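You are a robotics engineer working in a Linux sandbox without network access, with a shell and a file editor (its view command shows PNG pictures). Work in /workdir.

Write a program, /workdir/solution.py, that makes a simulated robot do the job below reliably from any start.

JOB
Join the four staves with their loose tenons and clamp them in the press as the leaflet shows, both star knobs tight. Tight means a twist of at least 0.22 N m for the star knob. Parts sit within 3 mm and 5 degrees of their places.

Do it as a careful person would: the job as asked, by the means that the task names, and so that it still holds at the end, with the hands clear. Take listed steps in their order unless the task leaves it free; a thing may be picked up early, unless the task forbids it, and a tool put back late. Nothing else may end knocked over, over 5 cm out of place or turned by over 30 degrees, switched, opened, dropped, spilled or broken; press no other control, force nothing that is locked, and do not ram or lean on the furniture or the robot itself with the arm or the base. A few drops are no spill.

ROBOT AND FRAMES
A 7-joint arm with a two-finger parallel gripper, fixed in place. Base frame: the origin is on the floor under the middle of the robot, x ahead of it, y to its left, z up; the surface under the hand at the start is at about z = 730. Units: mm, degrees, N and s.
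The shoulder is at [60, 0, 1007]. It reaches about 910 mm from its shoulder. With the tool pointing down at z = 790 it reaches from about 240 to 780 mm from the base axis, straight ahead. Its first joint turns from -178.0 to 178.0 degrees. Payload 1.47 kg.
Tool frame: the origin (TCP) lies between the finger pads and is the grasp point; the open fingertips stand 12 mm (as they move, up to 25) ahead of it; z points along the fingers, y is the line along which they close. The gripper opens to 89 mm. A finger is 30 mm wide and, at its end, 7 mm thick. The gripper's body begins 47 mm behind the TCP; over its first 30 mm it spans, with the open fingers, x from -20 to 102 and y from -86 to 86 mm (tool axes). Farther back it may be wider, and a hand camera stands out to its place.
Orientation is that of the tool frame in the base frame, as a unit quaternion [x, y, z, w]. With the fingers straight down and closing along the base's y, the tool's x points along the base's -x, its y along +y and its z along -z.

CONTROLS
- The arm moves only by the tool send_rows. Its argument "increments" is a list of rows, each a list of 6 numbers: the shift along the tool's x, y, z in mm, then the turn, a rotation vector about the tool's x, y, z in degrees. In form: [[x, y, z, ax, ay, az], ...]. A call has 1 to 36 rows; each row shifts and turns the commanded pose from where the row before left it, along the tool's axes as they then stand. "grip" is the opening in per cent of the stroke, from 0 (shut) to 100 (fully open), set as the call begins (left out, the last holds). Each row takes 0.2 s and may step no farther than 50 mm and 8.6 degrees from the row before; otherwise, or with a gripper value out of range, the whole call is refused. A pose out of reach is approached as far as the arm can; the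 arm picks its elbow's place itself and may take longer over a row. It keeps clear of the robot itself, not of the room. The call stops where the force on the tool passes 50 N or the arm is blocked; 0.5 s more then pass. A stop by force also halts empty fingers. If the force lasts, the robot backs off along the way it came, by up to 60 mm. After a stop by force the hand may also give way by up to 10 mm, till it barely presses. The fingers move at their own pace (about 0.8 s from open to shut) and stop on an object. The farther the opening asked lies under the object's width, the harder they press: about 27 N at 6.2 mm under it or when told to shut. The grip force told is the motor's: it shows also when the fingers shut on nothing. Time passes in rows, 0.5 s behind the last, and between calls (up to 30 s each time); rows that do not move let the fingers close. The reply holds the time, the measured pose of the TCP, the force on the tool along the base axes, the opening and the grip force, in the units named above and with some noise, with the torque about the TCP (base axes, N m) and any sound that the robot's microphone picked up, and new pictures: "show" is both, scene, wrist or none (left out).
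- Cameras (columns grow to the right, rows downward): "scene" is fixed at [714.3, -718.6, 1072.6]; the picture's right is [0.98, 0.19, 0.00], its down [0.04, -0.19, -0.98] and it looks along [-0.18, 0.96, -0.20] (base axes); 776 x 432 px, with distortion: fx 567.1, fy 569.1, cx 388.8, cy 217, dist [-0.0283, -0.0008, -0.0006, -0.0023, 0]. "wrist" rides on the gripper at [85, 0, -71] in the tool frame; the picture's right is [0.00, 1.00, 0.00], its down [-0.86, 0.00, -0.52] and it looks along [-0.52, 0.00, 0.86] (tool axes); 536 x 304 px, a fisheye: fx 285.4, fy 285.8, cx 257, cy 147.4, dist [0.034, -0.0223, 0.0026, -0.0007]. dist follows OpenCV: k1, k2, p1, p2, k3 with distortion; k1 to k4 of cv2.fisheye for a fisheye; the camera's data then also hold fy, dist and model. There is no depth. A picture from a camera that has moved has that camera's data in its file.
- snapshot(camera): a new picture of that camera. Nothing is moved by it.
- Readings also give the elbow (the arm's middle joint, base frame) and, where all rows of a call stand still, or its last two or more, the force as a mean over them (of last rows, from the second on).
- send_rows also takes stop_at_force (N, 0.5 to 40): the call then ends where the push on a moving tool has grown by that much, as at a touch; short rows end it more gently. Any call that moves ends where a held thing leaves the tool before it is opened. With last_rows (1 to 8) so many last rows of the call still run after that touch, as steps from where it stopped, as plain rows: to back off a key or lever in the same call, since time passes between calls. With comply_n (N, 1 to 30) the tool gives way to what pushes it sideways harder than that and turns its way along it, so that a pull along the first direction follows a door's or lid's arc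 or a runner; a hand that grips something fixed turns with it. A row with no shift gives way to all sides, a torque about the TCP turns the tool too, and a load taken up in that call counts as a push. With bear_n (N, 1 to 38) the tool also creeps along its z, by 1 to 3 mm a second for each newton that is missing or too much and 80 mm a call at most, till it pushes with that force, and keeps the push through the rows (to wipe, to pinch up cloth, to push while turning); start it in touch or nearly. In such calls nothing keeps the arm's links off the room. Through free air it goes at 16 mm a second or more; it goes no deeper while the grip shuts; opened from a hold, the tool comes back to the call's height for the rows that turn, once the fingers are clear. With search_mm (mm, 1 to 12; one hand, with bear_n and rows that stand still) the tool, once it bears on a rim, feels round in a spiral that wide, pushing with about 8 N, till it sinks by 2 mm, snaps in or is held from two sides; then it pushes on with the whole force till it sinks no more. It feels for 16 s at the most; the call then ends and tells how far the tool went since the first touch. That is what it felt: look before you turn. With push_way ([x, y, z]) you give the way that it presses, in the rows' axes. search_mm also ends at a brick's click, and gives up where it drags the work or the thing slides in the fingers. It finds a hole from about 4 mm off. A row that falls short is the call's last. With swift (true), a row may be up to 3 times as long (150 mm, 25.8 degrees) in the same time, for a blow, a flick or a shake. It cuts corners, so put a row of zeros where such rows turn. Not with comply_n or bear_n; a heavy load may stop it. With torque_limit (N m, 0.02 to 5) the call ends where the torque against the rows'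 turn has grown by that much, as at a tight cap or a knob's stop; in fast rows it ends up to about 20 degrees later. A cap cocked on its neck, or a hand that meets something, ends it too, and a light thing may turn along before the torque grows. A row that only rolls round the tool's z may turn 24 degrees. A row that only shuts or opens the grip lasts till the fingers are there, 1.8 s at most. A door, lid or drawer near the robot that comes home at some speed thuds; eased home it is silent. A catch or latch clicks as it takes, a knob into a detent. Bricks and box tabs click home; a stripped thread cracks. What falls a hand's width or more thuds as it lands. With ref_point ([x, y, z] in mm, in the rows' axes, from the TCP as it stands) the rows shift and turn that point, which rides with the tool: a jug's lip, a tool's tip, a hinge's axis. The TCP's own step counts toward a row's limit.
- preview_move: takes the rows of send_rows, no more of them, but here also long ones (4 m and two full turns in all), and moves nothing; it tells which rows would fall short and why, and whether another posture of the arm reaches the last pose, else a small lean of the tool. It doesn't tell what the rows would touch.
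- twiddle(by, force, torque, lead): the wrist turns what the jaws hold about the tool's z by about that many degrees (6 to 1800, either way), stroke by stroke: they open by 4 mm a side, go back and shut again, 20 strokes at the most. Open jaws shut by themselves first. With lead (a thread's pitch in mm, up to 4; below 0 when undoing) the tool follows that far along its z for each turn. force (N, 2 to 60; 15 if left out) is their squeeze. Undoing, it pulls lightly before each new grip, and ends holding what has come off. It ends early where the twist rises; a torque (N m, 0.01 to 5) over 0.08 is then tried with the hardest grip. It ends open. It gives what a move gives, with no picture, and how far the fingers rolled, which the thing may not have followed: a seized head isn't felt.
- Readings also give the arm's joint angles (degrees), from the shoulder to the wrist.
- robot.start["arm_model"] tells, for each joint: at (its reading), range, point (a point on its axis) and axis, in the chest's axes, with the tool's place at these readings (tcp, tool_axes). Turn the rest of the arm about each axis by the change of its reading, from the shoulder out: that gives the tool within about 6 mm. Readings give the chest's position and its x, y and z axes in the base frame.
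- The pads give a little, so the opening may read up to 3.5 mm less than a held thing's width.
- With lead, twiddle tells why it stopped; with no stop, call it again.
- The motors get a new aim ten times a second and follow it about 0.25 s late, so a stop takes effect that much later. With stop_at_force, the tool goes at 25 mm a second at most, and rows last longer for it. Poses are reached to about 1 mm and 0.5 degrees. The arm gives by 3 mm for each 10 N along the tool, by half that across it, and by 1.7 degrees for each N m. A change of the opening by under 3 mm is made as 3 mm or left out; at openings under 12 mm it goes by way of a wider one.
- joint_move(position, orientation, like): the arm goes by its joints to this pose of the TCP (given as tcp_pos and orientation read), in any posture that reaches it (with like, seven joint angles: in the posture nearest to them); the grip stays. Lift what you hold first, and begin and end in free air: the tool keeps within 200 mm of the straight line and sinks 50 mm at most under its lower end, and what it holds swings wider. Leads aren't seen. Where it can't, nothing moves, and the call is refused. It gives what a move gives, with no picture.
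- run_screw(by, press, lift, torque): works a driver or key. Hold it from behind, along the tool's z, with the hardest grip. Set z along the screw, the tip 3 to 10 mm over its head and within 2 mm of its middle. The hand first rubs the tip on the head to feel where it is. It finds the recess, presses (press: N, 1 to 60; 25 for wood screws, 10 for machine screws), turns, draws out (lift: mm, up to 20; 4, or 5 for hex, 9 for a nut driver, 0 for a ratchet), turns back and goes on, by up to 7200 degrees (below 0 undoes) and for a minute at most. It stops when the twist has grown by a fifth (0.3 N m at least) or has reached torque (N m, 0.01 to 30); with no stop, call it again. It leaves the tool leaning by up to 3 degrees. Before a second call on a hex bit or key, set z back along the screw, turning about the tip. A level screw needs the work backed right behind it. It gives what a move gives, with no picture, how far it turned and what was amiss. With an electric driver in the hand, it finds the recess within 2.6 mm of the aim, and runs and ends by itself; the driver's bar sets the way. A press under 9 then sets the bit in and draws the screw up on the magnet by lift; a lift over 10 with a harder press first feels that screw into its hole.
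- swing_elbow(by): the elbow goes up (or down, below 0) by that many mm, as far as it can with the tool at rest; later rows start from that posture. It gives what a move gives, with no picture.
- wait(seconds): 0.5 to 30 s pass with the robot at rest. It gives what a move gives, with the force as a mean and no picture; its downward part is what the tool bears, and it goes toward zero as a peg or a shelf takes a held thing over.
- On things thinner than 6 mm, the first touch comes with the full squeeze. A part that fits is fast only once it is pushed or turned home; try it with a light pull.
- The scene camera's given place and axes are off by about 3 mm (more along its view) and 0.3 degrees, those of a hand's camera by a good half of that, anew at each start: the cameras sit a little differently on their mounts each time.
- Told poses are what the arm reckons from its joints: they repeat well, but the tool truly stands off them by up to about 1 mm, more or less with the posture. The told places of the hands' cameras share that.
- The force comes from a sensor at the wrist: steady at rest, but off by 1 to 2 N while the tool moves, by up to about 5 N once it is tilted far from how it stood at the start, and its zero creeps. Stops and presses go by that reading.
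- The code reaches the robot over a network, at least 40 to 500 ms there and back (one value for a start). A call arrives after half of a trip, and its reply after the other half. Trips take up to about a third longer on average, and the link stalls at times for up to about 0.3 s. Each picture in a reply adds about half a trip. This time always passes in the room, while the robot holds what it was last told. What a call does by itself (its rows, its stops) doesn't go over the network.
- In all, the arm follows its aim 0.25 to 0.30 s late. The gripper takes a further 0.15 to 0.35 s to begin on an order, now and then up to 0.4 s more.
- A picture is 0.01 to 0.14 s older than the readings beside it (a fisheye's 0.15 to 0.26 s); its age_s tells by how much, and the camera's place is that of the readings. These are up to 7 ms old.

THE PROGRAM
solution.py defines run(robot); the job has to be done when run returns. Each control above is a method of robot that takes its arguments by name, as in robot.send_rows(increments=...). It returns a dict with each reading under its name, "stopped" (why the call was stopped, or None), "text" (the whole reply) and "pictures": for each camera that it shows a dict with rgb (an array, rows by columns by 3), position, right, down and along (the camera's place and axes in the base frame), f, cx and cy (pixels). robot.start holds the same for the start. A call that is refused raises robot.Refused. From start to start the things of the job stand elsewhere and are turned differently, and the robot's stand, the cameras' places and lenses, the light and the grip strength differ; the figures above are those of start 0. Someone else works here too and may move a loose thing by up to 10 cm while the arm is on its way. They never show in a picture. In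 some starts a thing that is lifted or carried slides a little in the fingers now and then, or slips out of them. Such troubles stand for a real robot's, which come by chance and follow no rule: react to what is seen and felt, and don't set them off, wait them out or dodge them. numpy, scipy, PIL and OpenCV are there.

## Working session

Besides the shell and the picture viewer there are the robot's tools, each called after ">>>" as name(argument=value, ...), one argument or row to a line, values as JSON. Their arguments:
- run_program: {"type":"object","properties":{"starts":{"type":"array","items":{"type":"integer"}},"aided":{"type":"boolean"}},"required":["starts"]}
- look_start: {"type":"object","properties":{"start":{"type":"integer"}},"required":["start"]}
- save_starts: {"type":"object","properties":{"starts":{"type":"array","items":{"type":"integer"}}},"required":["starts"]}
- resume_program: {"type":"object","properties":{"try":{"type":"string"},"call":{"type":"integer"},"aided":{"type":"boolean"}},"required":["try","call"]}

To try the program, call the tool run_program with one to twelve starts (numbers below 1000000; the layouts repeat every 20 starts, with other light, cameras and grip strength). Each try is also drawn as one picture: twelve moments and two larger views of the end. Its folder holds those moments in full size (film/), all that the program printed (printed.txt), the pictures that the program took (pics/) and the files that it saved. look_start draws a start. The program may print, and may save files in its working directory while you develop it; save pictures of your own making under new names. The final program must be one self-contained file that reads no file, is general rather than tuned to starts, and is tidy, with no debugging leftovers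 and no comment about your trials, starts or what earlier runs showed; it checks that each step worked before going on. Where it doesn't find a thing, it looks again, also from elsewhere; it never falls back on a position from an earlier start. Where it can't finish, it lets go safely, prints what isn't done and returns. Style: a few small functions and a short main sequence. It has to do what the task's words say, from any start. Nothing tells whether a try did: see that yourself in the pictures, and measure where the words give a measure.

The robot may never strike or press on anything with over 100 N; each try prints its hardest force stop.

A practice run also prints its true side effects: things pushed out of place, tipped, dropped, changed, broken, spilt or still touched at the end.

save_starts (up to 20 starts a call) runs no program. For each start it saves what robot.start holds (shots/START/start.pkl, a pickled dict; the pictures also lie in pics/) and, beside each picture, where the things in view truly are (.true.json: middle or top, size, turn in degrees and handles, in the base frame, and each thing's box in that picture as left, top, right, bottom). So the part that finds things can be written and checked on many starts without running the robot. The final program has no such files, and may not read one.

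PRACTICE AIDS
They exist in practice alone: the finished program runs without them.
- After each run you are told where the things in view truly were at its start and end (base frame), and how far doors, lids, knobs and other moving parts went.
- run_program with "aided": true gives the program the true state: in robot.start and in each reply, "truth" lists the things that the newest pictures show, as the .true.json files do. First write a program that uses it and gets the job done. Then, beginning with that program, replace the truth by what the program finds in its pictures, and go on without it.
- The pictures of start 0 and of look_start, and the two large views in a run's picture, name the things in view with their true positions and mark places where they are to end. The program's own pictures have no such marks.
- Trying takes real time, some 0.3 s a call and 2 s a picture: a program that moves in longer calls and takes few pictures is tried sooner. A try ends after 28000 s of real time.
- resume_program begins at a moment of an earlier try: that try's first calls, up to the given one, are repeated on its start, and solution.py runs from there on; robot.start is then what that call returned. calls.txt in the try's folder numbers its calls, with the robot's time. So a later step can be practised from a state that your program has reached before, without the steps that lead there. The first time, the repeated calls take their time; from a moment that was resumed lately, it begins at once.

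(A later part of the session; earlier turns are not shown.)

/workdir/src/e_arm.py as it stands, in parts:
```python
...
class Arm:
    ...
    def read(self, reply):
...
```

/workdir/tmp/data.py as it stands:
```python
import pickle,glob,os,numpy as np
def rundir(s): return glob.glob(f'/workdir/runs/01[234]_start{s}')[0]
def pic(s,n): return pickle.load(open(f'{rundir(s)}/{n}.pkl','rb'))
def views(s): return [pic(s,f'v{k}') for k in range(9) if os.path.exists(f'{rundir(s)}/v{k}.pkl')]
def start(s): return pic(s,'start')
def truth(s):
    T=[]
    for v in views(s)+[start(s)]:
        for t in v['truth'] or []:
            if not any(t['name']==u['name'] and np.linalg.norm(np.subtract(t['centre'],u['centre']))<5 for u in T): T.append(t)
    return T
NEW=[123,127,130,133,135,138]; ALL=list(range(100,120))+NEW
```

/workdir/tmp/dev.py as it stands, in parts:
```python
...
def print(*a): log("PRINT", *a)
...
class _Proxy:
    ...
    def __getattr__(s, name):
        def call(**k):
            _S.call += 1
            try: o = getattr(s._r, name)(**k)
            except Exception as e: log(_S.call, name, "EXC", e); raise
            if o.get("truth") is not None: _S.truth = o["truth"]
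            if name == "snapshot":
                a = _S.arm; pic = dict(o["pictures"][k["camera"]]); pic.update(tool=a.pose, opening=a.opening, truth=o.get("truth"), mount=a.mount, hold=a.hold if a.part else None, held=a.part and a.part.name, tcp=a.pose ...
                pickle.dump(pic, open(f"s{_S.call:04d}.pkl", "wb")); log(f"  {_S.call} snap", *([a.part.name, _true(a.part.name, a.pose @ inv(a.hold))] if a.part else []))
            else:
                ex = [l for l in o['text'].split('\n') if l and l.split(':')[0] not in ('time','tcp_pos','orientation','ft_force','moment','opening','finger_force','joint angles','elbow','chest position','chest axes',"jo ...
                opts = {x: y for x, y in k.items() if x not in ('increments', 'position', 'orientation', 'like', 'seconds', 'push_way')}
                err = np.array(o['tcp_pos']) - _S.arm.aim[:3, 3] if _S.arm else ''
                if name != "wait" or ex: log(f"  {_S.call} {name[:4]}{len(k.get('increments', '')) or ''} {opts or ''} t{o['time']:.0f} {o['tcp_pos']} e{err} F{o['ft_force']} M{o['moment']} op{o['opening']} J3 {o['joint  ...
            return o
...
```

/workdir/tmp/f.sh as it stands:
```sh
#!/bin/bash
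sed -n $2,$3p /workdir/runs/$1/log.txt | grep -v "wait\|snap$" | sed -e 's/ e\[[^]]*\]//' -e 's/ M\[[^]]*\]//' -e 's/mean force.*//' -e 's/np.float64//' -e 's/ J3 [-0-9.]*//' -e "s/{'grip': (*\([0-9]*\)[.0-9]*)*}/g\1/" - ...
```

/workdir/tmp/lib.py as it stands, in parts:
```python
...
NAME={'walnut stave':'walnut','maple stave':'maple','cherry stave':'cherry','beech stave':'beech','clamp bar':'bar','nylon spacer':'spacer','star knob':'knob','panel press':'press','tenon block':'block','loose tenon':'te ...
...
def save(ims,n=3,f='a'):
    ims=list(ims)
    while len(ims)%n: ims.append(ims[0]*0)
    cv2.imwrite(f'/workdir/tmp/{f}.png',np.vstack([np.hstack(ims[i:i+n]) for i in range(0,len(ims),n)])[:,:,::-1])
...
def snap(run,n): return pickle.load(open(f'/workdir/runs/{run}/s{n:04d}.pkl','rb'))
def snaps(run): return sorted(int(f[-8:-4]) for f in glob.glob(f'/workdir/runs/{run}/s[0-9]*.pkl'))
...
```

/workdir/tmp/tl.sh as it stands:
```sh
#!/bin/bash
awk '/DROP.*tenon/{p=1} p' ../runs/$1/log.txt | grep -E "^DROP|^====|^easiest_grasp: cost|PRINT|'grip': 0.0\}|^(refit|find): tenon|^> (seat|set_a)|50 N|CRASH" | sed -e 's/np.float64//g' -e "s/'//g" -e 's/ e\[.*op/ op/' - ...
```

```bash
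cd /workdir/tmp; grep -n "op{o" dev.py | cut -c1-80; python - <<'E'
s=open('dev.py').read()
s=s.replace("op{o['opening']} J3","op{o['opening']}{'/%.0f' % o['finger_force'] if k.get('grip') == 0 else ''} J3")
open('dev.py','w').write(s)
E
cat > q4.py <<'E'
from lib import *
run=sys.argv[1]; a,b=int(sys.argv[2]),int(sys.argv[3]); names=sys.argv[4].split(',')
last=None
for n in snaps(run):
    if a<=n<=b:
        c=snap(run,n); L=' | '.join(f"{NAME[t['name']][:3]} {' '.join(str(int(x)) for x in t['centre'])} y{t['yaw']:.0f} t{t['tilt']}" for t in c['truth'] if NAME.get(t['name']) in names)
        if L!=last: print(n,L)
        last=L
E
python q4.py 027_start465 335 580 tenon,beech,cherry | cut -c1-170;  ./f.sh 027_start465 690 787 110
```

```text
33:                if name != "wait" or ex: log(f"  {_S.call} {name[:4]}{len(k.g
339 ten 455 110 812 y-90 t1 | ten 455 85 846 y90 t2 | ten 455 121 882 y-89 t0 | ten 455 -30 812 y-90 t0 | che 455 41 864 y-90 t0 | ten 455 -5 846 y-90 t1 | ten 514 -305 7
358 ten 455 110 812 y-90 t1 | ten 455 85 846 y90 t2 | ten 455 121 882 y-89 t0 | ten 455 -30 812 y-90 t0 | che 455 41 864 y-90 t0 | ten 455 -5 846 y-90 t1 | ten 325 110 10
362 ten 455 110 812 y-90 t1 | ten 455 85 846 y90 t2 | ten 455 121 882 y-89 t0 | ten 455 -30 812 y-90 t0 | che 455 41 864 y-90 t0 | ten 455 -5 846 y-90 t1 | ten 456 -39 94
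371 ten 455 110 812 y-90 t1 | ten 454 85 846 y90 t1 | ten 455 120 882 y-89 t0 | ten 455 -30 812 y-90 t0 | che 455 41 864 y-90 t0 | ten 454 -5 846 y-90 t0 | ten 454 -40 88
390 ten 455 110 812 y-90 t1 | ten 454 85 846 y90 t1 | ten 455 120 882 y-89 t0 | ten 455 -30 812 y-90 t0 | che 455 41 864 y-90 t0 | ten 454 -5 846 y-90 t0 | ten 454 -40 88
394 ten 455 110 812 y-90 t1 | ten 454 85 846 y90 t1 | ten 455 120 882 y-89 t0 | ten 455 -30 812 y-90 t0 | che 455 41 864 y-90 t0 | ten 454 -5 846 y-90 t0 | ten 454 -40 88
411 ten 456 111 812 y-90 t1 | ten 456 86 846 y89 t3 | ten 457 122 882 y-92 t0 | ten 454 -29 812 y-91 t1 | che 455 42 864 y-92 t0 | ten 454 -3 846 y-91 t2 | ten 448 -37 89
439 ten 456 111 812 y-90 t1 | ten 456 86 846 y89 t3 | ten 457 122 882 y-92 t0 | ten 454 -29 812 y-91 t1 | che 455 42 864 y-92 t0 | ten 454 -3 846 y-91 t2 | ten 448 -37 89
460 ten 456 111 812 y-90 t1 | ten 456 86 846 y89 t3 | ten 457 122 882 y-92 t0 | ten 454 -29 812 y-91 t1 | che 455 42 864 y-92 t0 | ten 454 -3 846 y-91 t2 | ten 448 -37 89
465 ten 456 111 812 y-90 t1 | ten 456 86 846 y89 t3 | ten 457 122 882 y-92 t0 | ten 454 -29 812 y-91 t1 | che 455 42 864 y-92 t0 | ten 454 -3 846 y-91 t2 | ten 448 -37 89
543 ten 455 110 812 y-90 t0 | ten 456 86 846 y89 t1 | ten 457 121 882 y-91 t0 | ten 454 -30 812 y-90 t0 | che 455 41 864 y-92 t0 | ten 454 -4 846 y-91 t0 | ten 448 -52 89
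558 ten 455 110 812 y-90 t0 | ten 456 86 846 y89 t1 | ten 457 121 882 y-91 t0 | ten 454 -30 812 y-90 t0 | che 455 41 864 y-92 t0 | ten 454 -4 846 y-91 t0 | ten 448 -52 89
562 ten 455 110 812 y-90 t0 | ten 456 86 846 y89 t1 | ten 457 121 882 y-91 t0 | ten 454 -30 812 y-90 t0 | che 455 41 864 y-92 t0 | ten 454 -4 846 y-91 t0 | ten 448 -52 89
579 ten 455 110 812 y-90 t0 | ten 455 86 846 y89 t0 | ten 456 121 882 y-91 t0 | ten 454 -30 812 y-90 t1 | che 455 41 864 y-91 t0 | ten 454 -4 846 y-91 t2 | ten 342 -95 74
touch: 24 off [17.2 0.1 -0.1]
 512 send5 [455.3 47.7 956.7] F[-0.4 0 -0.8] op18 J7 132.9 
 513 send10 f2.5 [455.7 48.1 951.3] F[-0.3 0.4 0.9] op18 J7 133.6 STOP7
touch: 23.8 off [17. 0.1 -0. ]
 514 send5 [455.5 47.8 957.2] F[-0.4 0.2 -0.7] op18 J7 133.7 
 515 send10 f2.5 [455.7 47.8 951.5] F[-0.2 0.4 0.6] op18 J7 134.3 STOP7
touch: 24 off [17.3 0.2 0.1]
 516 send6 [454.4 46 956.4] F[-0.5 0.2 -0.7] op18 J7 133.1 
 517 send9 f2.5 [454.2 45.9 951.5] F[-0.6 0.3 0.6] op18 J7 133.5 STOP6
touch: 24 off [17. -0.2 0.1]
 518 send5 [453.7 45.3 956.4] F[-0.3 0.1 -0.8] op18 J7 133.2 
 519 send9 f2.5 [454.2 46.3 951.6] F[-0.4 0.4 0.6] op18 J7 133.8 STOP6
touch: 24.1 off [16.8 -0.1 -0.2]
 520 send5 [455.2 45.6 956.2] F[-0.5 0.3 -0.6] op18 J7 133.2 
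 521 send9 f2.5 [455.8 45.8 951.5] F[-0.1 0.3 0.8] op18 J7 133.6 STOP6
touch: 24 off [17. 0. 0.1]
 522 send5 [455.5 45.2 956.3] F[-0.1 0.1 -0.6] op18 J7 133.1 
 523 send10 f2.5 [456 45.5 951.5] F[-0.6 0.2 0.7] op18 J7 133.6 STOP7
touch: 24 off [17.2 -0.1 -0.2]
 524 send6 [455.1 49.7 956.3] F[-0.5 -0.1 -0.6] op18 J7 133.4 
 525 send10 f2.5 [455 48.9 951.2] F[-0.3 0.5 0.7] op18 J7 133.9 STOP7
touch: 23.7 off [17.2 -0. 0.1]
 526 send6 [452.6 47.5 956.5] F[-0.2 0 -0.5] op18 J7 133.4 
 527 send10 f2.5 [453.3 47.7 951.3] F[-0.3 0.3 0.7] op18 J7 133.8 STOP7
touch: 23.8 off [16.4 -0.1 -0.2]
 528 send6 [456.5 46.6 956.2] F[-0.5 0.2 -0.5] op18 J7 133.5 
 529 send10 f2.5 [456.7 47.3 951.2] F[-0.6 0.2 0.7] op18 J7 133.9 STOP7
touch: 23.7 off [16.6 0.1 0.2]
 530 send6 [454.9 44.5 956.7] F[-0.4 0.1 -0.8] op18 J7 133.3 
 531 send10 f2.5 [454.8 44.9 951.5] F[-0.4 0.2 0.3] op18 J7 133.8 STOP6
touch: 24 off [16.8 0.2 0.2]
PRINT the beech found no way in
 532 send8 [454.3 44.4 1069.7] F[-0.5 0.1 -0.9] op18 J7 123.4 
> set_aside @call 532
 533 join [310.6 406.4 1070] F[-0.2 -0.2 -0.8] op18 J7 130.8 
 534 send9 [309.2 406.8 845.1] F[-0.2 0.1 -0.7] op18 J7 146 
 535 send15 f5 [310.1 406.6 792.9] F[0.4 -0.6 1.6] op18 J7 148.6 
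 536 send9 f2.5 [309.8 406.7 791.1] F[0.1 0.1 0.9] op18 J7 148.8 STOP3
 537 send1 g35 [309.8 406.7 791.1] F[-0.1 0.2 0.4] op32.3 J7 148.8 
 538 send5 [300.5 422.2 869.5] F[-0.2 0 0.3] op32.3 J7 144.9 
 539 send8 [298.9 422.6 1054] F[-0.3 0.2 0.2] op32.3 J7 132.8 
 540 send2 [301 421.9 1052.7] F[-0.2 0.3 0.4] op32.3 J7 132.7 
> locate beech @call 540
 541 join [278 420.9 1054.6] F[-0.9 -0.2 -0.8] op32.3 J7 -109.3 
 544 join [392.1 338.8 1054.6] F[-1 0 -1.1] op32.3 J7 -109.7 
refit: beech met 0.70 [314.8 398.2 779.1] y-59.8 t0 moved [3.3 0.3 -0. 0.1] T[315 398 759] y120 t0 d(local)[0.
darkness_of_holes: 0.00
easiest_grasp: cost 0 face [0. 0. 1.] lean 0 at [-0. 0. 2.9] open 40
 547 join [314.7 398.7 1050.4] F[-0.8 0.1 -0.2] op32.3 J7 -63 
 548 send8 g44 [314.4 398.7 871.9] F[-0.6 -0.3 -0.3] op40.5 J7 -61.1 
refit: beech met 0.86 [314.6 398.1 779.1] y-59.8 t0 moved [0. -0.2 0. 0.1] T[315 398 759] y120 t0 d(local)[0.3
 551 send4 [314.5 398.7 812.3] F[-0.7 -0.4 -0.1] op40.5 J7 -59.3 
 552 send8 f8 [314.9 398.3 782] F[-0.8 -0.1 0] op40.5 J7 -58.2 
 553 send1 g0 [314.9 398.3 782.2] F[-1 -0.3 1.1] op18 J7 -58.2 
 554 send4 [315.1 398.3 802.3] F[-0.5 -0.1 -1.2] op18 J7 -58.9 
 555 send12 [315 398.5 1065.9] F[-0.9 -0.1 -1.3] op18 J7 -63.1 
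 556 join [324.9 109.4 1065.6] F[-0.5 0 -1.4] op18 J7 -67.2 
 558 snap beech T[325 110 1043] y90 t0 d(local)[-0.3 0.2 -1.2]
refit: press met 0.67 [455.5 41. 783.1] y-90 t0 moved [-1.2 0.5 -0. 0. ] T[455 40 854] y-90 t0 d(local)[1. -0.
 559 join [454.7 41.7 1066] F[-0.6 -0.1 -1.4] op18 J7 -83.8 
 560 send5 [455.9 40.8 984.7] F[-0.6 0 -1.3] op18 J7 -83.9 
 562 snap beech T[456 41 961] y90 t0 d(local)[-0.1 0.2 -1.3]
refit: press met 0.67 [455.5 41. 783.1] y-89.9 t0 moved [-0. -0. -0. 0.] T[455 40 854] y-90 t0 d(local)[1. -0.
> seat beech tool goal [455.5 41.1 924.2] @call 562
 563 send16 [461.6 40.7 950.6] F[-0.7 0.1 -1.1] op18 J7 -84 
 564 send16 f2.5 [462 40.7 938.5] F[-0.6 -0.1 -0.4] op18 J7 -84.1 STOP11
touch: 14.3 off [-0.4 0.5 0.1]
 565 send6 [455.4 41 943.4] F[-0.7 0.1 -1.4] op18 J7 -83.8 heard: thud
 566 send10 f2.5 [455.7 41.2 938.6] F[-0.6 -0.2 -0.1] op18 J7 -83.9 STOP7
touch: 14.4 off [0.1 0.2 0.1]
 567 send4 [455.4 42 942.6] F[-0.8 0 -1.5] op18 J7 -83.7 
 568 send9 f2.5 [455.2 41.9 938.8] F[-0.8 0 -0.5] op18 J7 -83.8 STOP6
touch: 14.6 off [-0.4 -0.3 0.1]
 569 send4 [454.2 41.9 942.9] F[-0.8 0 -1.2] op18 J7 -83.7 
 570 send9 f2.5 [454.6 41.8 938.4] F[-0.5 0 -0.4] op18 J7 -83.9 STOP6
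touch: 14.2 off [0.7 0. -0.1]
 571 send5 [455.4 40.7 943.6] F[-0.9 -0.1 -1.2] op18 J7 -84.3 
 572 send10 f2.5 [455.9 40.7 938.1] F[-0.8 -0.3 0] op18 J7 -84.7 STOP7
touch: 13.9 off [-0.4 0.4 -0. ]
 573 send5 [454.7 40.9 943.6] F[-0.8 0.1 -0.9] op18 J7 -83.1 
 574 send9 f2.5 [455.1 40.8 931.5] F[-0.6 -0.3 -1.1] op18 J7 -83.1 
touch: 7.3 off [-0.3 -0.4 0.1]
 575 send6 f5 [454.4 40.8 924.1] F[0.1 -0.2 2.5] op18 J7 -83 
 576 send1 g35 [453.8 40.7 922.2] F[-0.7 0.1 0] op32.3 J7 -82.4 
 577 send5 [452.7 41.3 1007.9] F[-0.6 -0.1 -0.1] op32.3 J7 -82.1 
 580 send8 [451.8 42.1 1067.6] F[-0.8 0.1 0.3] op32.3 J7 -81.8 
refit: beech met 0.70 [454.7 40.5 921.1] y-90.6 t0 moved [0.5 -0.7 -0. -0.7] T[455 41 901] y89 t0 d(local)[-0.
==== draw_near () @call 580
```

```bash
cd /workdir/tmp; python q4.py 027_start465 368 412 tenon,beech,cherry | cut -c1-4,150-330; ./f.sh 027_start465 478 498 120; python - <<'E'
from lib import *
ims=[]
for n in (371,390,394,411):
    c=snap('027_start465',n); ims.append(cv2.resize(c['rgb'],None,fx=1.5,fy=1.5,interpolation=cv2.INTER_CUBIC))
save(ims,2)
E
```

```text
371 0 t0 | ten 454 -40 882 y-91 t0 | bee 365 345 759 y-90 t0
390 0 t0 | ten 454 -40 882 y-91 t0 | bee 326 112 1044 y-90 t0
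394 0 t0 | ten 454 -40 882 y-91 t0 | bee 456 41 962 y-90 t0
411 1 t2 | ten 448 -37 897 y-94 t0 | bee 307 401 749 y-119 t90
refit: press met 0.68 [455.7 40.5 783.1] y-89.9 t0 moved [0.1 0.2 -0. -0. ] T[455 40 854] y-90 t0 d(local)[0.5 -0.7 91.9
 359 join [456.2 -38.8 1067.4] F[-0.7 -0.3 0] op5.9 J7 -95.8 
 360 send5 [456.3 -39.3 970.4] F[-0.3 -0.4 0] op5.9 J7 -95.8 
 362 snap tenon T[456 -39 942] y-90 t0 d(local)[-0.1 -0. -0.8]
refit: cherry met 0.69 [455.4 40.9 883.2] y-90.4 t0 moved [-0.2 -0.3 0. -0.7] T[455 41 864] y-90 t0 d(local)[-0.1 -0.4 -
> seat tenon tool goal [454.8 -39.2 910.6] @call 362
 363 send16 [460.6 -39.1 938.6] F[-0.4 -0.6 -0.2] op5.9 J7 -95.2 
 364 send16 f2.5 [460.9 -39.1 925.7] F[-0.5 -0.3 0.6] op5.9 J7 -95.2 STOP11
touch: 15.1 off [0.1 0.1 -0.3]
 365 send6 [454.5 -39.6 930.9] F[-0.2 -0.5 -0.3] op5.9 J7 -94.8 
 366 send10 f2.5 [454.6 -39.6 918.9] F[-0.2 -0.4 0.1] op5.9 J7 -94.8 
touch: 8.3 off [-0.4 -0.2 0.2]
 367 send6 f5 [454.6 -39.6 910.1] F[-0.2 -0.3 0.3] op5.9 J7 -94.9 
 368 send1 g22 [454.6 -39.7 910.1] F[-0.3 -0.3 -0.1] op20 J7 -94.9 
 369 send5 [454.1 -39.6 995.3] F[-0.4 -0.4 -0.1] op20 J7 -94.7 
 372 send8 [453.8 -39.7 1054.9] F[-0.5 -0.3 0] op20 J7 -94.7 
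refit: tenon met 0.56 [454. -38. 898.2] y-89.7 t0 moved [-1. -0.8 -0. 0.7] T[454 -40 882] y-91 t0 d(local)[2. 0. -1.2]
==== assemble (Step(part='beech' landmark='press' x=0 z=138 depth=15),) @call 372
```

View /workdir/tmp/a.png

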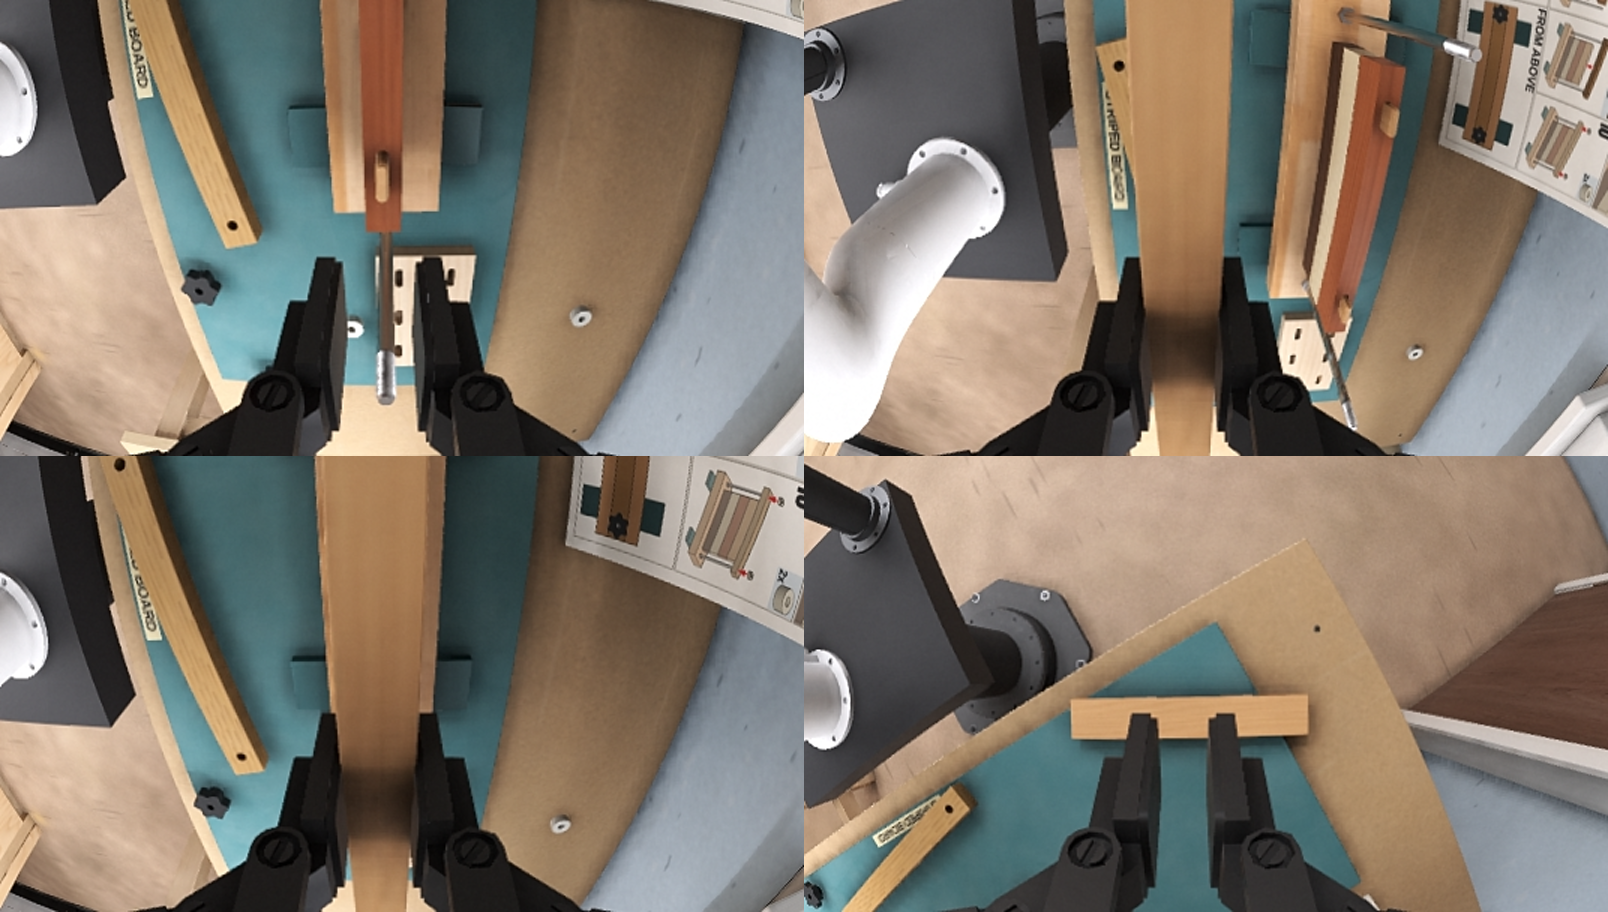

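```bash
cd /workdir; ls -d runs/02[1-7]* | wc -l; grep -H "PRINT.*\(all the way\|no way in\|does not sit\|taken its thread\|down and tight\)" runs/02[1-7]*/log.txt | sed -e 's/runs.//' -e 's/.log.txt:PRINT//' | uniq -c; python - <<'E'
import glob,re,collections
st=collections.defaultdict(list)
for f in sorted(glob.glob('/workdir/runs/02[1-7]*/log.txt')):
    L=open(f).read().split('\n')
    for i,l in enumerate(L):
        if l.startswith('> seat'):
            part=l.split()[2]; j=i+1; seq=''
            while j<len(L) and not ("'grip'" in L[j] or L[j].startswith('PRINT')):
                if L[j].startswith('touch'): seq+='t'
                elif 'search_mm' in L[j]: seq+='S'
                elif "'stop_at_force': 5}" in L[j]: seq+='p'
                j+=1
            tail=seq[seq.rfind('t')+1:]
            st[part].append((seq.count('t'),tail,f[14:26],i))
for p,v in st.items():
    print(p,len(v),'touches',sorted(collections.Counter(x[0] for x in v).items()),'tails',collections.Counter(x[1] for x in v).most_common(9))
    if p in('maple','cherry','beech','bar'): print('   ',[(x[2],x[3],x[1]) for x in v if len(x[1])>2])
E
```

```text
59
      1 021_start405 the knob found no way in
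      1 022_start411 the tenon does not sit in its place
      1 022_start411 the tenon found no way in
      1 022_start411 the tenon does not sit in its place
      7 022_start411 the maple found no way in
      1 022_start416 the tenon found no way in
      1 022_start416 the tenon does not sit in its place
      1 022_start416 the maple found no way in
      1 026_start451 the walnut does not sit in its place
      1 026_start452 the spacer did not go all the way in
      1 027_start465 the beech did not go all the way in
      1 027_start465 the beech found no way in
walnut 53 touches [(2, 5), (3, 5), (4, 1), (5, 2), (6, 2), (8, 33), (9, 4), (22, 1)] tails [('p', 19), ('S', 18), ('SppS', 7), ('SppSpS', 4), ('Sp', 2), ('Sppppppp', 1), ('SppSpppp', 1), ('SppSpSS', 1)]
tenon 227 touches [(2, 194), (3, 14), (4, 5), (5, 2), (6, 2), (7, 1), (8, 3), (9, 3), (15, 1), (33, 2)] tails [('p', 221), ('S', 3), ('', 2), ('SppSpS', 1)]
maple 46 touches [(2, 28), (3, 4), (4, 3), (6, 3), (33, 8)] tails [('p', 38), ('', 8)]
    []
cherry 33 touches [(2, 24), (3, 2), (5, 2), (8, 5)] tails [('p', 33)]
    []
beech 30 touches [(2, 18), (3, 2), (4, 3), (6, 2), (7, 1), (9, 2), (12, 1), (33, 1)] tails [('p', 28), ('ppSpSSp', 1), ('', 1)]
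    [('027_start465', 527, 'ppSpSSp')]
bar 28 touches [(2, 19), (3, 5), (6, 1), (7, 1), (8, 2)] tails [('p', 28)]
    []
spacer 56 touches [(2, 55), (3, 1)] tails [('p', 55), ('ppSpSSp', 1)]
knob 50 touches [(2, 33), (3, 10), (4, 2), (5, 1), (7, 3), (8, 1)] tails [('', 50)]
```

```bash
cd /workdir/tmp; ./f.sh 027_start468 312 345 130; echo ...; awk 'NR>345 && NR<545' ../runs/027_start468/log.txt | grep -E "^find|PRINT|^> |^easiest_grasp: cost|^refit: tenon" | sed -e 's/\.0\([], ]\)/\1/g' -e 's/  */ /g' -e 's/ ([0-9.]*s)//' -e 's/moved [^T]*//' -e 's/ d(local).*//' | cut -c1-110
```

```text
refit: block met 0.80 [703.7 130. 757.7] y-45.1 t0 moved [0.5 0.1 0. -0.1] T[704 131 749] y-45 t0 d(local)[-0.5 0.9 -0.2]
 233 send4 [720.4 146.2 818.3] F[0.7 -0.3 0.6] op28.1 J7 -121.8 
 234 send8 f8 [720.8 146 788.3] F[0.5 -0.4 0.5] op28.1 J7 -122.7 
 235 send1 g0 [720.8 145.9 788.5] F[0.6 -0.4 0.6] op5.9 J7 -122.7 
 236 send4 [720.8 144.9 809.2] F[0.5 -0.2 0.4] op5.9 J7 -122.7 
 237 send10 [681.6 135.4 1068.5] F[0.7 -0.4 0.4] op5.9 J7 -122.3 
 238 join [612.4 206.4 1088.2] F[1.4 2.4 -0.4] op0 J7 -114.5 the held thing left the tool; the commanded pose is now the measured 
PRINT the tenon slipped out of the fingers
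 239 send1 g15 [613.8 203.8 1094.1] F[0.9 -0.2 0.5] op13.9 J7 -114.4 
> locate tenon @call 239
 240 join [596.5 243.4 1054.7] F[0.8 -0.1 0.4] op13.9 J7 -103.3 
 243 join [638.3 110.4 1054.3] F[0.6 -0.3 0.5] op13.9 J7 -104.4 
find: tenon met 0.33 [568.5 187.2 785.6] y84.7 t90 T[608 240 755] y124 t180 d(local)[56.2 -30.6 49.5]
 246 join [552.6 224.2 1054.1] F[0.8 -0.2 0.8] op13.9 J7 -105.9 
 249 join [593.9 91.5 1054.3] F[0.8 -0.4 0.5] op13.9 J7 -106.8 
find: tenon met 0.32 [479.3 108.8 765.7] y129.5 t90 T[519 266 812] y-45 t0 d(local)[96.1 46.3 145.6]
 252 join [611.9 94.4 1053.9] F[0.6 -0.3 0.6] op13.9 J7 -105.8 
 255 join [611 -98.7 1053.8] F[0.7 -0.2 0.8] op13.9 J7 -105.7 
 258 join [543.3 -281.6 1054.6] F[0.6 -0.3 0.6] op13.9 J7 -105.9 
...
find: tenon met 0.40 [535.6 519.3 733.7] y93.9 t90 T[420, 365, 812] y-45 t0
find: tenon met 0.40 [458.7 597.4 733.7] y178.2 t90 T[420, 365, 812] y-45 t0
find: tenon met 0.44 [458.6 594.7 733.7] y-176.4 t90 T[420, 365, 812] y-45 t0
find: tenon met 0.33 [446.2 580. 733.7] y-153.6 t90 T[420, 365, 812] y-45 t0
PRINT the tenon is nowhere to be seen
> locate tenon @call 317
refit: tenon met 0.19 [ 613.3 206.5 1075.4] y-44 t0.7 T[519, 266, 812] y-45 t0
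find: tenon met 0.34 [565.8 179.2 785.6] y63.7 t90 T[608, 240, 755] y124 t180
find: tenon met 0.29 [472. 114.1 765.7] y174.7 t90 T[519, 266, 812] y-45 t0
find: tenon met 0.41 [456.5 591.6 733.7] y-157.4 t90 T[420, 365, 812] y-45 t0
find: tenon met 0.35 [451.5 598.8 733.7] y175.3 t90 T[420, 365, 812] y-45 t0
find: tenon met 0.42 [454.9 594.2 733.7] y-174.7 t90 T[420, 365, 812] y-45 t0
find: tenon met 0.37 [470.2 568. 733.7] y66.8 t90 T[420, 365, 812] y-45 t0
PRINT the hand cannot get at the tenon
> locate block @call 395
easiest_grasp: cost 0 face [0. 0. 1.] lean 0 at [-0. 0. 12.5] open 28
> seat tenon tool goal [501.9 282.2 874.4] @call 417
refit: tenon met 0.34 [500.2 283.4 861.6] y-46.7 t0 T[501, 283, 846] y-45 t0
> locate cherry @call 428
```

```bash
cd /workdir/tmp; awk 'NR>627' ../runs/027_start468/log.txt | grep -E "^find|PRINT|^> (loc|set|seat)|^easiest_grasp: cost|^refit: tenon|'grip': 0.0|left the tool" | grep -v "not done" | sed -e 's/\.0\([], ]\)/\1/g' -e 's/  */ /g' -e 's/ ([0-9.]*s)//' -e 's/moved [^T]*//' -e 's/ d(local).*//' -e 's/ e\[.*op/ op/' -e 's/ J3.*J7 [-0-9.]*//' -e 's/mean force.*//' -e 's/\[ /[/' -e 's/, / /g' | grep -v "^> locate" | cut -c1-100 | head -100
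```

```text
refit: tenon met 0.33 [467.3 566.8 733.7] y68 t90 T[421 364 812] y-45 t0
find: tenon met 0.33 [394.5 435. 785.6] y-142.3 t90 T[421 364 812] y-45 t0
find: tenon met 0.51 [331.2 425.5 743.7] y-154 t90 T[421 364 812] y-45 t0
find: tenon met 0.34 [267.8 321.4 765.7] y128.3 t90 T[421 364 812] y-45 t0
find: tenon met 0.35 [306.8 410.2 781.7] y126 t90 T[421 364 812] y-45 t0
find: tenon met 0.40 [286.8 418. 781.7] y-154.9 t90 T[421 364 812] y-45 t0
find: tenon met 0.40 [284. 414.7 781.7] y-154.1 t90 T[421 364 812] y-45 t0
easiest_grasp: cost 22.5 face [0. 1. -0.] lean 45 at [16. 0. 23.2] open 42
refit: tenon met 0.28 [283.4 416.3 781.7] y-154.6 t90 T[421 364 812] y-45 t0
 578 send1 {'grip': 0.0} t1002 [283 416.9 806.2] op0 
PRINT the fingers did not close on the tenon properly
find: tenon met 0.67 [299.3 416.4 743.7] y-143.4 t90 T[421 364 812] y-45 t0
find: beech met 0.84 [219.3 466.6 778.7] y-35 t0 T[219 467 759] y-35 t0
easiest_grasp: cost 0 face [0. 0. 1.] lean 0 at [-0. 0. 2.9] open 40
 600 send1 {'grip': 0.0} t1050 [219.3 466.9 781.2] op18.2 
> set_aside @call 602
refit: tenon met 0.07 [298.8 415.2 743.7] y-144.4 t90 T[421 364 812] y-45 t0
find: tenon met 0.33 [417.9 407.7 785.6] y44.6 t90 T[421 364 812] y-45 t0
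find: tenon met 0.28 [360.6 409.6 785.6] y119.3 t90 T[421 364 812] y-45 t0
find: tenon met 0.32 [267.4 321.4 765.7] y128.5 t90 T[421 364 812] y-45 t0
find: tenon met 0.36 [151.3 412.1 781.7] y-148.2 t90 T[421 364 812] y-45 t0
find: tenon met 0.35 [171.1 391.8 781.7] y56.9 t90 T[421 364 812] y-45 t0
find: tenon met 0.38 [170.3 391.9 781.7] y56.9 t90 T[421 364 812] y-45 t0
easiest_grasp: cost 20 face [0. 1. -0.] lean 55 at [14.6 0. 21.5] open 42
refit: tenon met 0.25 [169.3 392.3 781.7] y54.4 t90 T[421 364 812] y-45 t0
 696 send1 {'grip': 0.0} t1215 [146.2 407.6 800] op18.2 
> set_aside @call 698
 699 join t1225 [217.2 477.9 1051.1] op0 the held thing left the tool; the commanded pose is now the
PRINT the tenon slipped out of the fingers
find: tenon met 0.48 [249.4 489.6 743.7] y175.6 t90 T[421 364 812] y-45 t0
find: tenon met 0.44 [246.7 475.4 743.7] y-171.5 t90 T[421 364 812] y-45 t0
find: tenon met 0.42 [239.4 485.3 743.7] y-154.4 t90 T[421 364 812] y-45 t0
find: tenon met 0.37 [262.4 487.1 743.7] y134.1 t90 T[421 364 812] y-45 t0
find: tenon met 0.44 [239.6 485. 743.7] y-153.2 t90 T[421 364 812] y-45 t0
find: tenon met 0.44 [244.3 480.1 743.7] y-170.5 t90 T[421 364 812] y-45 t0
easiest_grasp: cost 20 face [0. 1. -0.] lean 55 at [14.6 0. 21.5] open 42
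refit: tenon met 0.14 [246.4 480.6 743.7] y-167.7 t90 T[421 364 812] y-45 t0
 785 send1 {'grip': 0.0} t1359 [248.9 450.6 788.7] op0 
PRINT the fingers did not close on the tenon properly
find: tenon met 0.37 [282.6 477.1 743.7] y76.7 t90 T[421 364 812] y-45 t0
find: tenon met 0.37 [323.3 294. 743.7] y42.4 t90 T[421 364 812] y-45 t0
find: tenon met 0.39 [269.9 493.6 743.7] y-172.8 t90 T[421 364 812] y-45 t0
find: tenon met 0.41 [285. 470.7 743.7] y54.5 t90 T[421 364 812] y-45 t0
find: tenon met 0.38 [270.4 492.6 743.7] y-172.7 t90 T[421 364 812] y-45 t0
find: tenon met 0.47 [296.4 331.4 743.7] y-145.6 t90 T[421 364 812] y-45 t0
easiest_grasp: cost 0 face [0. 1. -0.] lean 0 at [-0. 0. 19.5] open 52
refit: tenon met 0.25 [296.3 331.5 743.7] y-148.2 t90 T[421 364 812] y-45 t0
PRINT the hand was held up on its way
refit: tenon met 0.15 [299. 330.8 743.7] y-142.7 t90 T[421 364 812] y-45 t0
find: tenon met 0.37 [278.7 487.5 743.7] y102.6 t90 T[421 364 812] y-45 t0
find: tenon met 0.35 [261.6 323.7 765.7] y144.2 t90 T[421 364 812] y-45 t0
find: tenon met 0.51 [275.3 488. 743.7] y113 t90 T[421 364 812] y-45 t0
find: tenon met 0.42 [282.4 476.6 743.7] y63.3 t90 T[421 364 812] y-45 t0
find: tenon met 0.46 [276.2 486.7 743.7] y107.7 t90 T[421 364 812] y-45 t0
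find: tenon met 0.36 [263.8 322.4 765.7] y140.5 t90 T[421 364 812] y-45 t0
easiest_grasp: cost 0 face [0. 1. -0.] lean 0 at [-0. 0. 19.5] open 52
refit: tenon met 0.45 [265.3 320.3 765.7] y138.9 t90 T[421 364 812] y-45 t0
 959 send1 {'grip': 0.0} t1628 [255.4 309 782.7] op32 
> set_aside @call 961
 962 join t1634 [254.4 441 1055.1] op0 the held thing left the tool; the commanded pose is now the m
PRINT the tenon slipped out of the fingers
find: tenon met 0.37 [247.8 417.4 743.7] y45.5 t90 T[421 364 812] y-45 t0
find: tenon met 0.32 [245.3 425.1 743.7] y165 t90 T[421 364 812] y-45 t0
find: tenon met 0.49 [343.7 349.5 755.6] y84.6 t90 T[421 364 812] y-45 t0
find: tenon met 0.45 [248.3 228.2 733.7] y-169.2 t90 T[421 364 812] y-45 t0
find: tenon met 0.40 [348.7 342.8 755.6] y82.2 t90 T[421 364 812] y-45 t0
find: tenon met 0.38 [243.8 231.9 733.7] y-168.7 t90 T[421 364 812] y-45 t0
find: bar met 0.56 [266.3 473.1 766.6] y123.3 t91.1 T[256 466 774] y-56 t90
easiest_grasp: cost 0 face [0. 1. -0.] lean 0 at [-0. 0. 7.8] open 44
 1054 send1 {'grip': 0.0} t1781 [256.4 465.9 795] op22.1 
> set_aside @call 1056
refit: tenon met 0.16 [242.4 230.3 733.7] y-168.9 t90 T[421 364 812] y-45 t0
find: tenon met 0.60 [219.6 306.9 743.7] y58.6 t90 T[421 364 812] y-45 t0
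find: bar met 0.46 [259.2 461.5 762.7] y70.1 t0 T[260 455 769] y-110 t0
find: bar met 0.48 [254.6 448.8 762.7] y70.3 t0 T[260 455 769] y-110 t0
find: bar met 0.49 [259.3 461.4 762.7] y70.2 t0 T[260 455 769] y-110 t0
find: bar met 0.48 [271.6 446.2 756.7] y70.1 t90 T[260 455 769] y-110 t0
find: bar met 0.50 [259.3 461.5 762.7] y70.2 t0 T[260 455 769] y-110 t0
find: bar met 0.49 [272.1 447. 756.7] y70.2 t90 T[260 455 769] y-110 t0
easiest_grasp: cost 0 face [0. 1. -0.] lean 0 at [-0. 0. 7.8] open 44
PRINT the bar is not where it was seen
refit: tenon met 0.32 [220.7 306. 743.7] y63.7 t90 T[421 364 812] y-45 t0
find: tenon met 0.65 [223.1 303. 743.7] y56.6 t90 T[421 364 812] y-45 t0
easiest_grasp: cost 0 face [0. 1. -0.] lean 0 at [-0. 0. 19.5] open 52
refit: tenon met 0.27 [222.8 303.8 743.7] y67.7 t90 T[421 364 812] y-45 t0
 1167 send1 {'grip': 0.0} t2026 [211.3 312.4 765.3] op31.7 
> set_aside @call 1169
 1170 join t2033 [272.3 279.4 1052.9] op6.9 the held thing left the tool; the commanded pose is now 
PRINT the tenon slipped out of the fingers
find: tenon met 0.38 [273.1 344.8 743.7] y46.9 t90 T[421 364 812] y-45 t0
find: tenon met 0.44 [259.6 493.4 743.7] y102 t90 T[421 364 812] y-45 t0
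find: tenon met 0.49 [252.1 489.1 743.7] y106.1 t90 T[421 364 812] y-45 t0
find: tenon met 0.48 [258.1 493.4 743.7] y108.5 t90 T[421 364 812] y-45 t0
find: tenon met 0.48 [258.8 493.2 743.7] y108.8 t90 T[421 364 812] y-45 t0
find: tenon met 0.47 [244.3 497. 743.7] y-157.6 t90 T[421 364 812] y-45 t0
find: bar met 0.76 [330.1 318.9 774. ] y122.3 t8.6 T[329 320 765] y-57 t11
easiest_grasp: cost 8 face [0. 0. 1.] lean 8 at [-0. 3.4 7.2] open 54
 1261 send1 {'grip': 0.0} t2176 [328.3 318 786.5] op34 
> set_aside @call 1263
refit: tenon met 0.29 [246.4 496.2 743.7] y-161.5 t90 T[421 364 812] y-45 t0
```

```bash
cd /workdir/tmp; cat g7.py; python - <<'E'
from lib import *
ims=[]
for n in (242,245,574,955):
    ns=[k for k in snaps('027_start468') if k>=n][0]
    c=snap('027_start468',ns); ims.append(cv2.resize(c['rgb'],None,fx=1.5,fy=1.5,interpolation=cv2.INTER_CUBIC))
save(ims,2)
E
cd ..; for r in 016 019 020 021 027; do echo "$r $(ls -d runs/${r}_* | wc -l): $(for d in runs/${r}_*; do grep -q DROP $d/log.txt || grep -m1 'slipped' $d/log.txt | awk '{print $3}'; done | sort | uniq -c | tr -s ' \n' ' ')"; done
```

```text
from g5 import scene,CASES
from lib import *
import time
for run,t,ns in CASES:
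    line=''
    for k,wide in((2,0),(14,1)):
        things,vs,P=scene(run,t,ns,k)
        if not vs: continue
        if wide: vs=[VS(c) for c in (snap(run,n) for n in ns[:40]) if c['tool'][2,3]>1000 and not c['held']][:20]
        others=[x for x in things if x.name!='tenon' or x.base]
        t0=time.time(); s,p=find(vs,'tenon',others,None if wide else frame(*P+[20,-30,0]))
        d=apply(p,np.array([0,0,-15]))-P
        line+=f' | {s:.2f} '+('ok' if norm(d)<8 else 'other' if any(r==run and norm(d+P-u['centre'])<8 for r,u,_ in CASES) else f'WRONG {(d+P).round()}')
    print(run[-3:],P[2],line)
016 12:  1 beech 1 knob 1 maple 
019 12:  1 bar 1 beech 2 walnut 
020 1: 
021 12:  1 beech 1 maple 1 tenon 
027 12:  1 beech 1 cherry 1 tenon 
```

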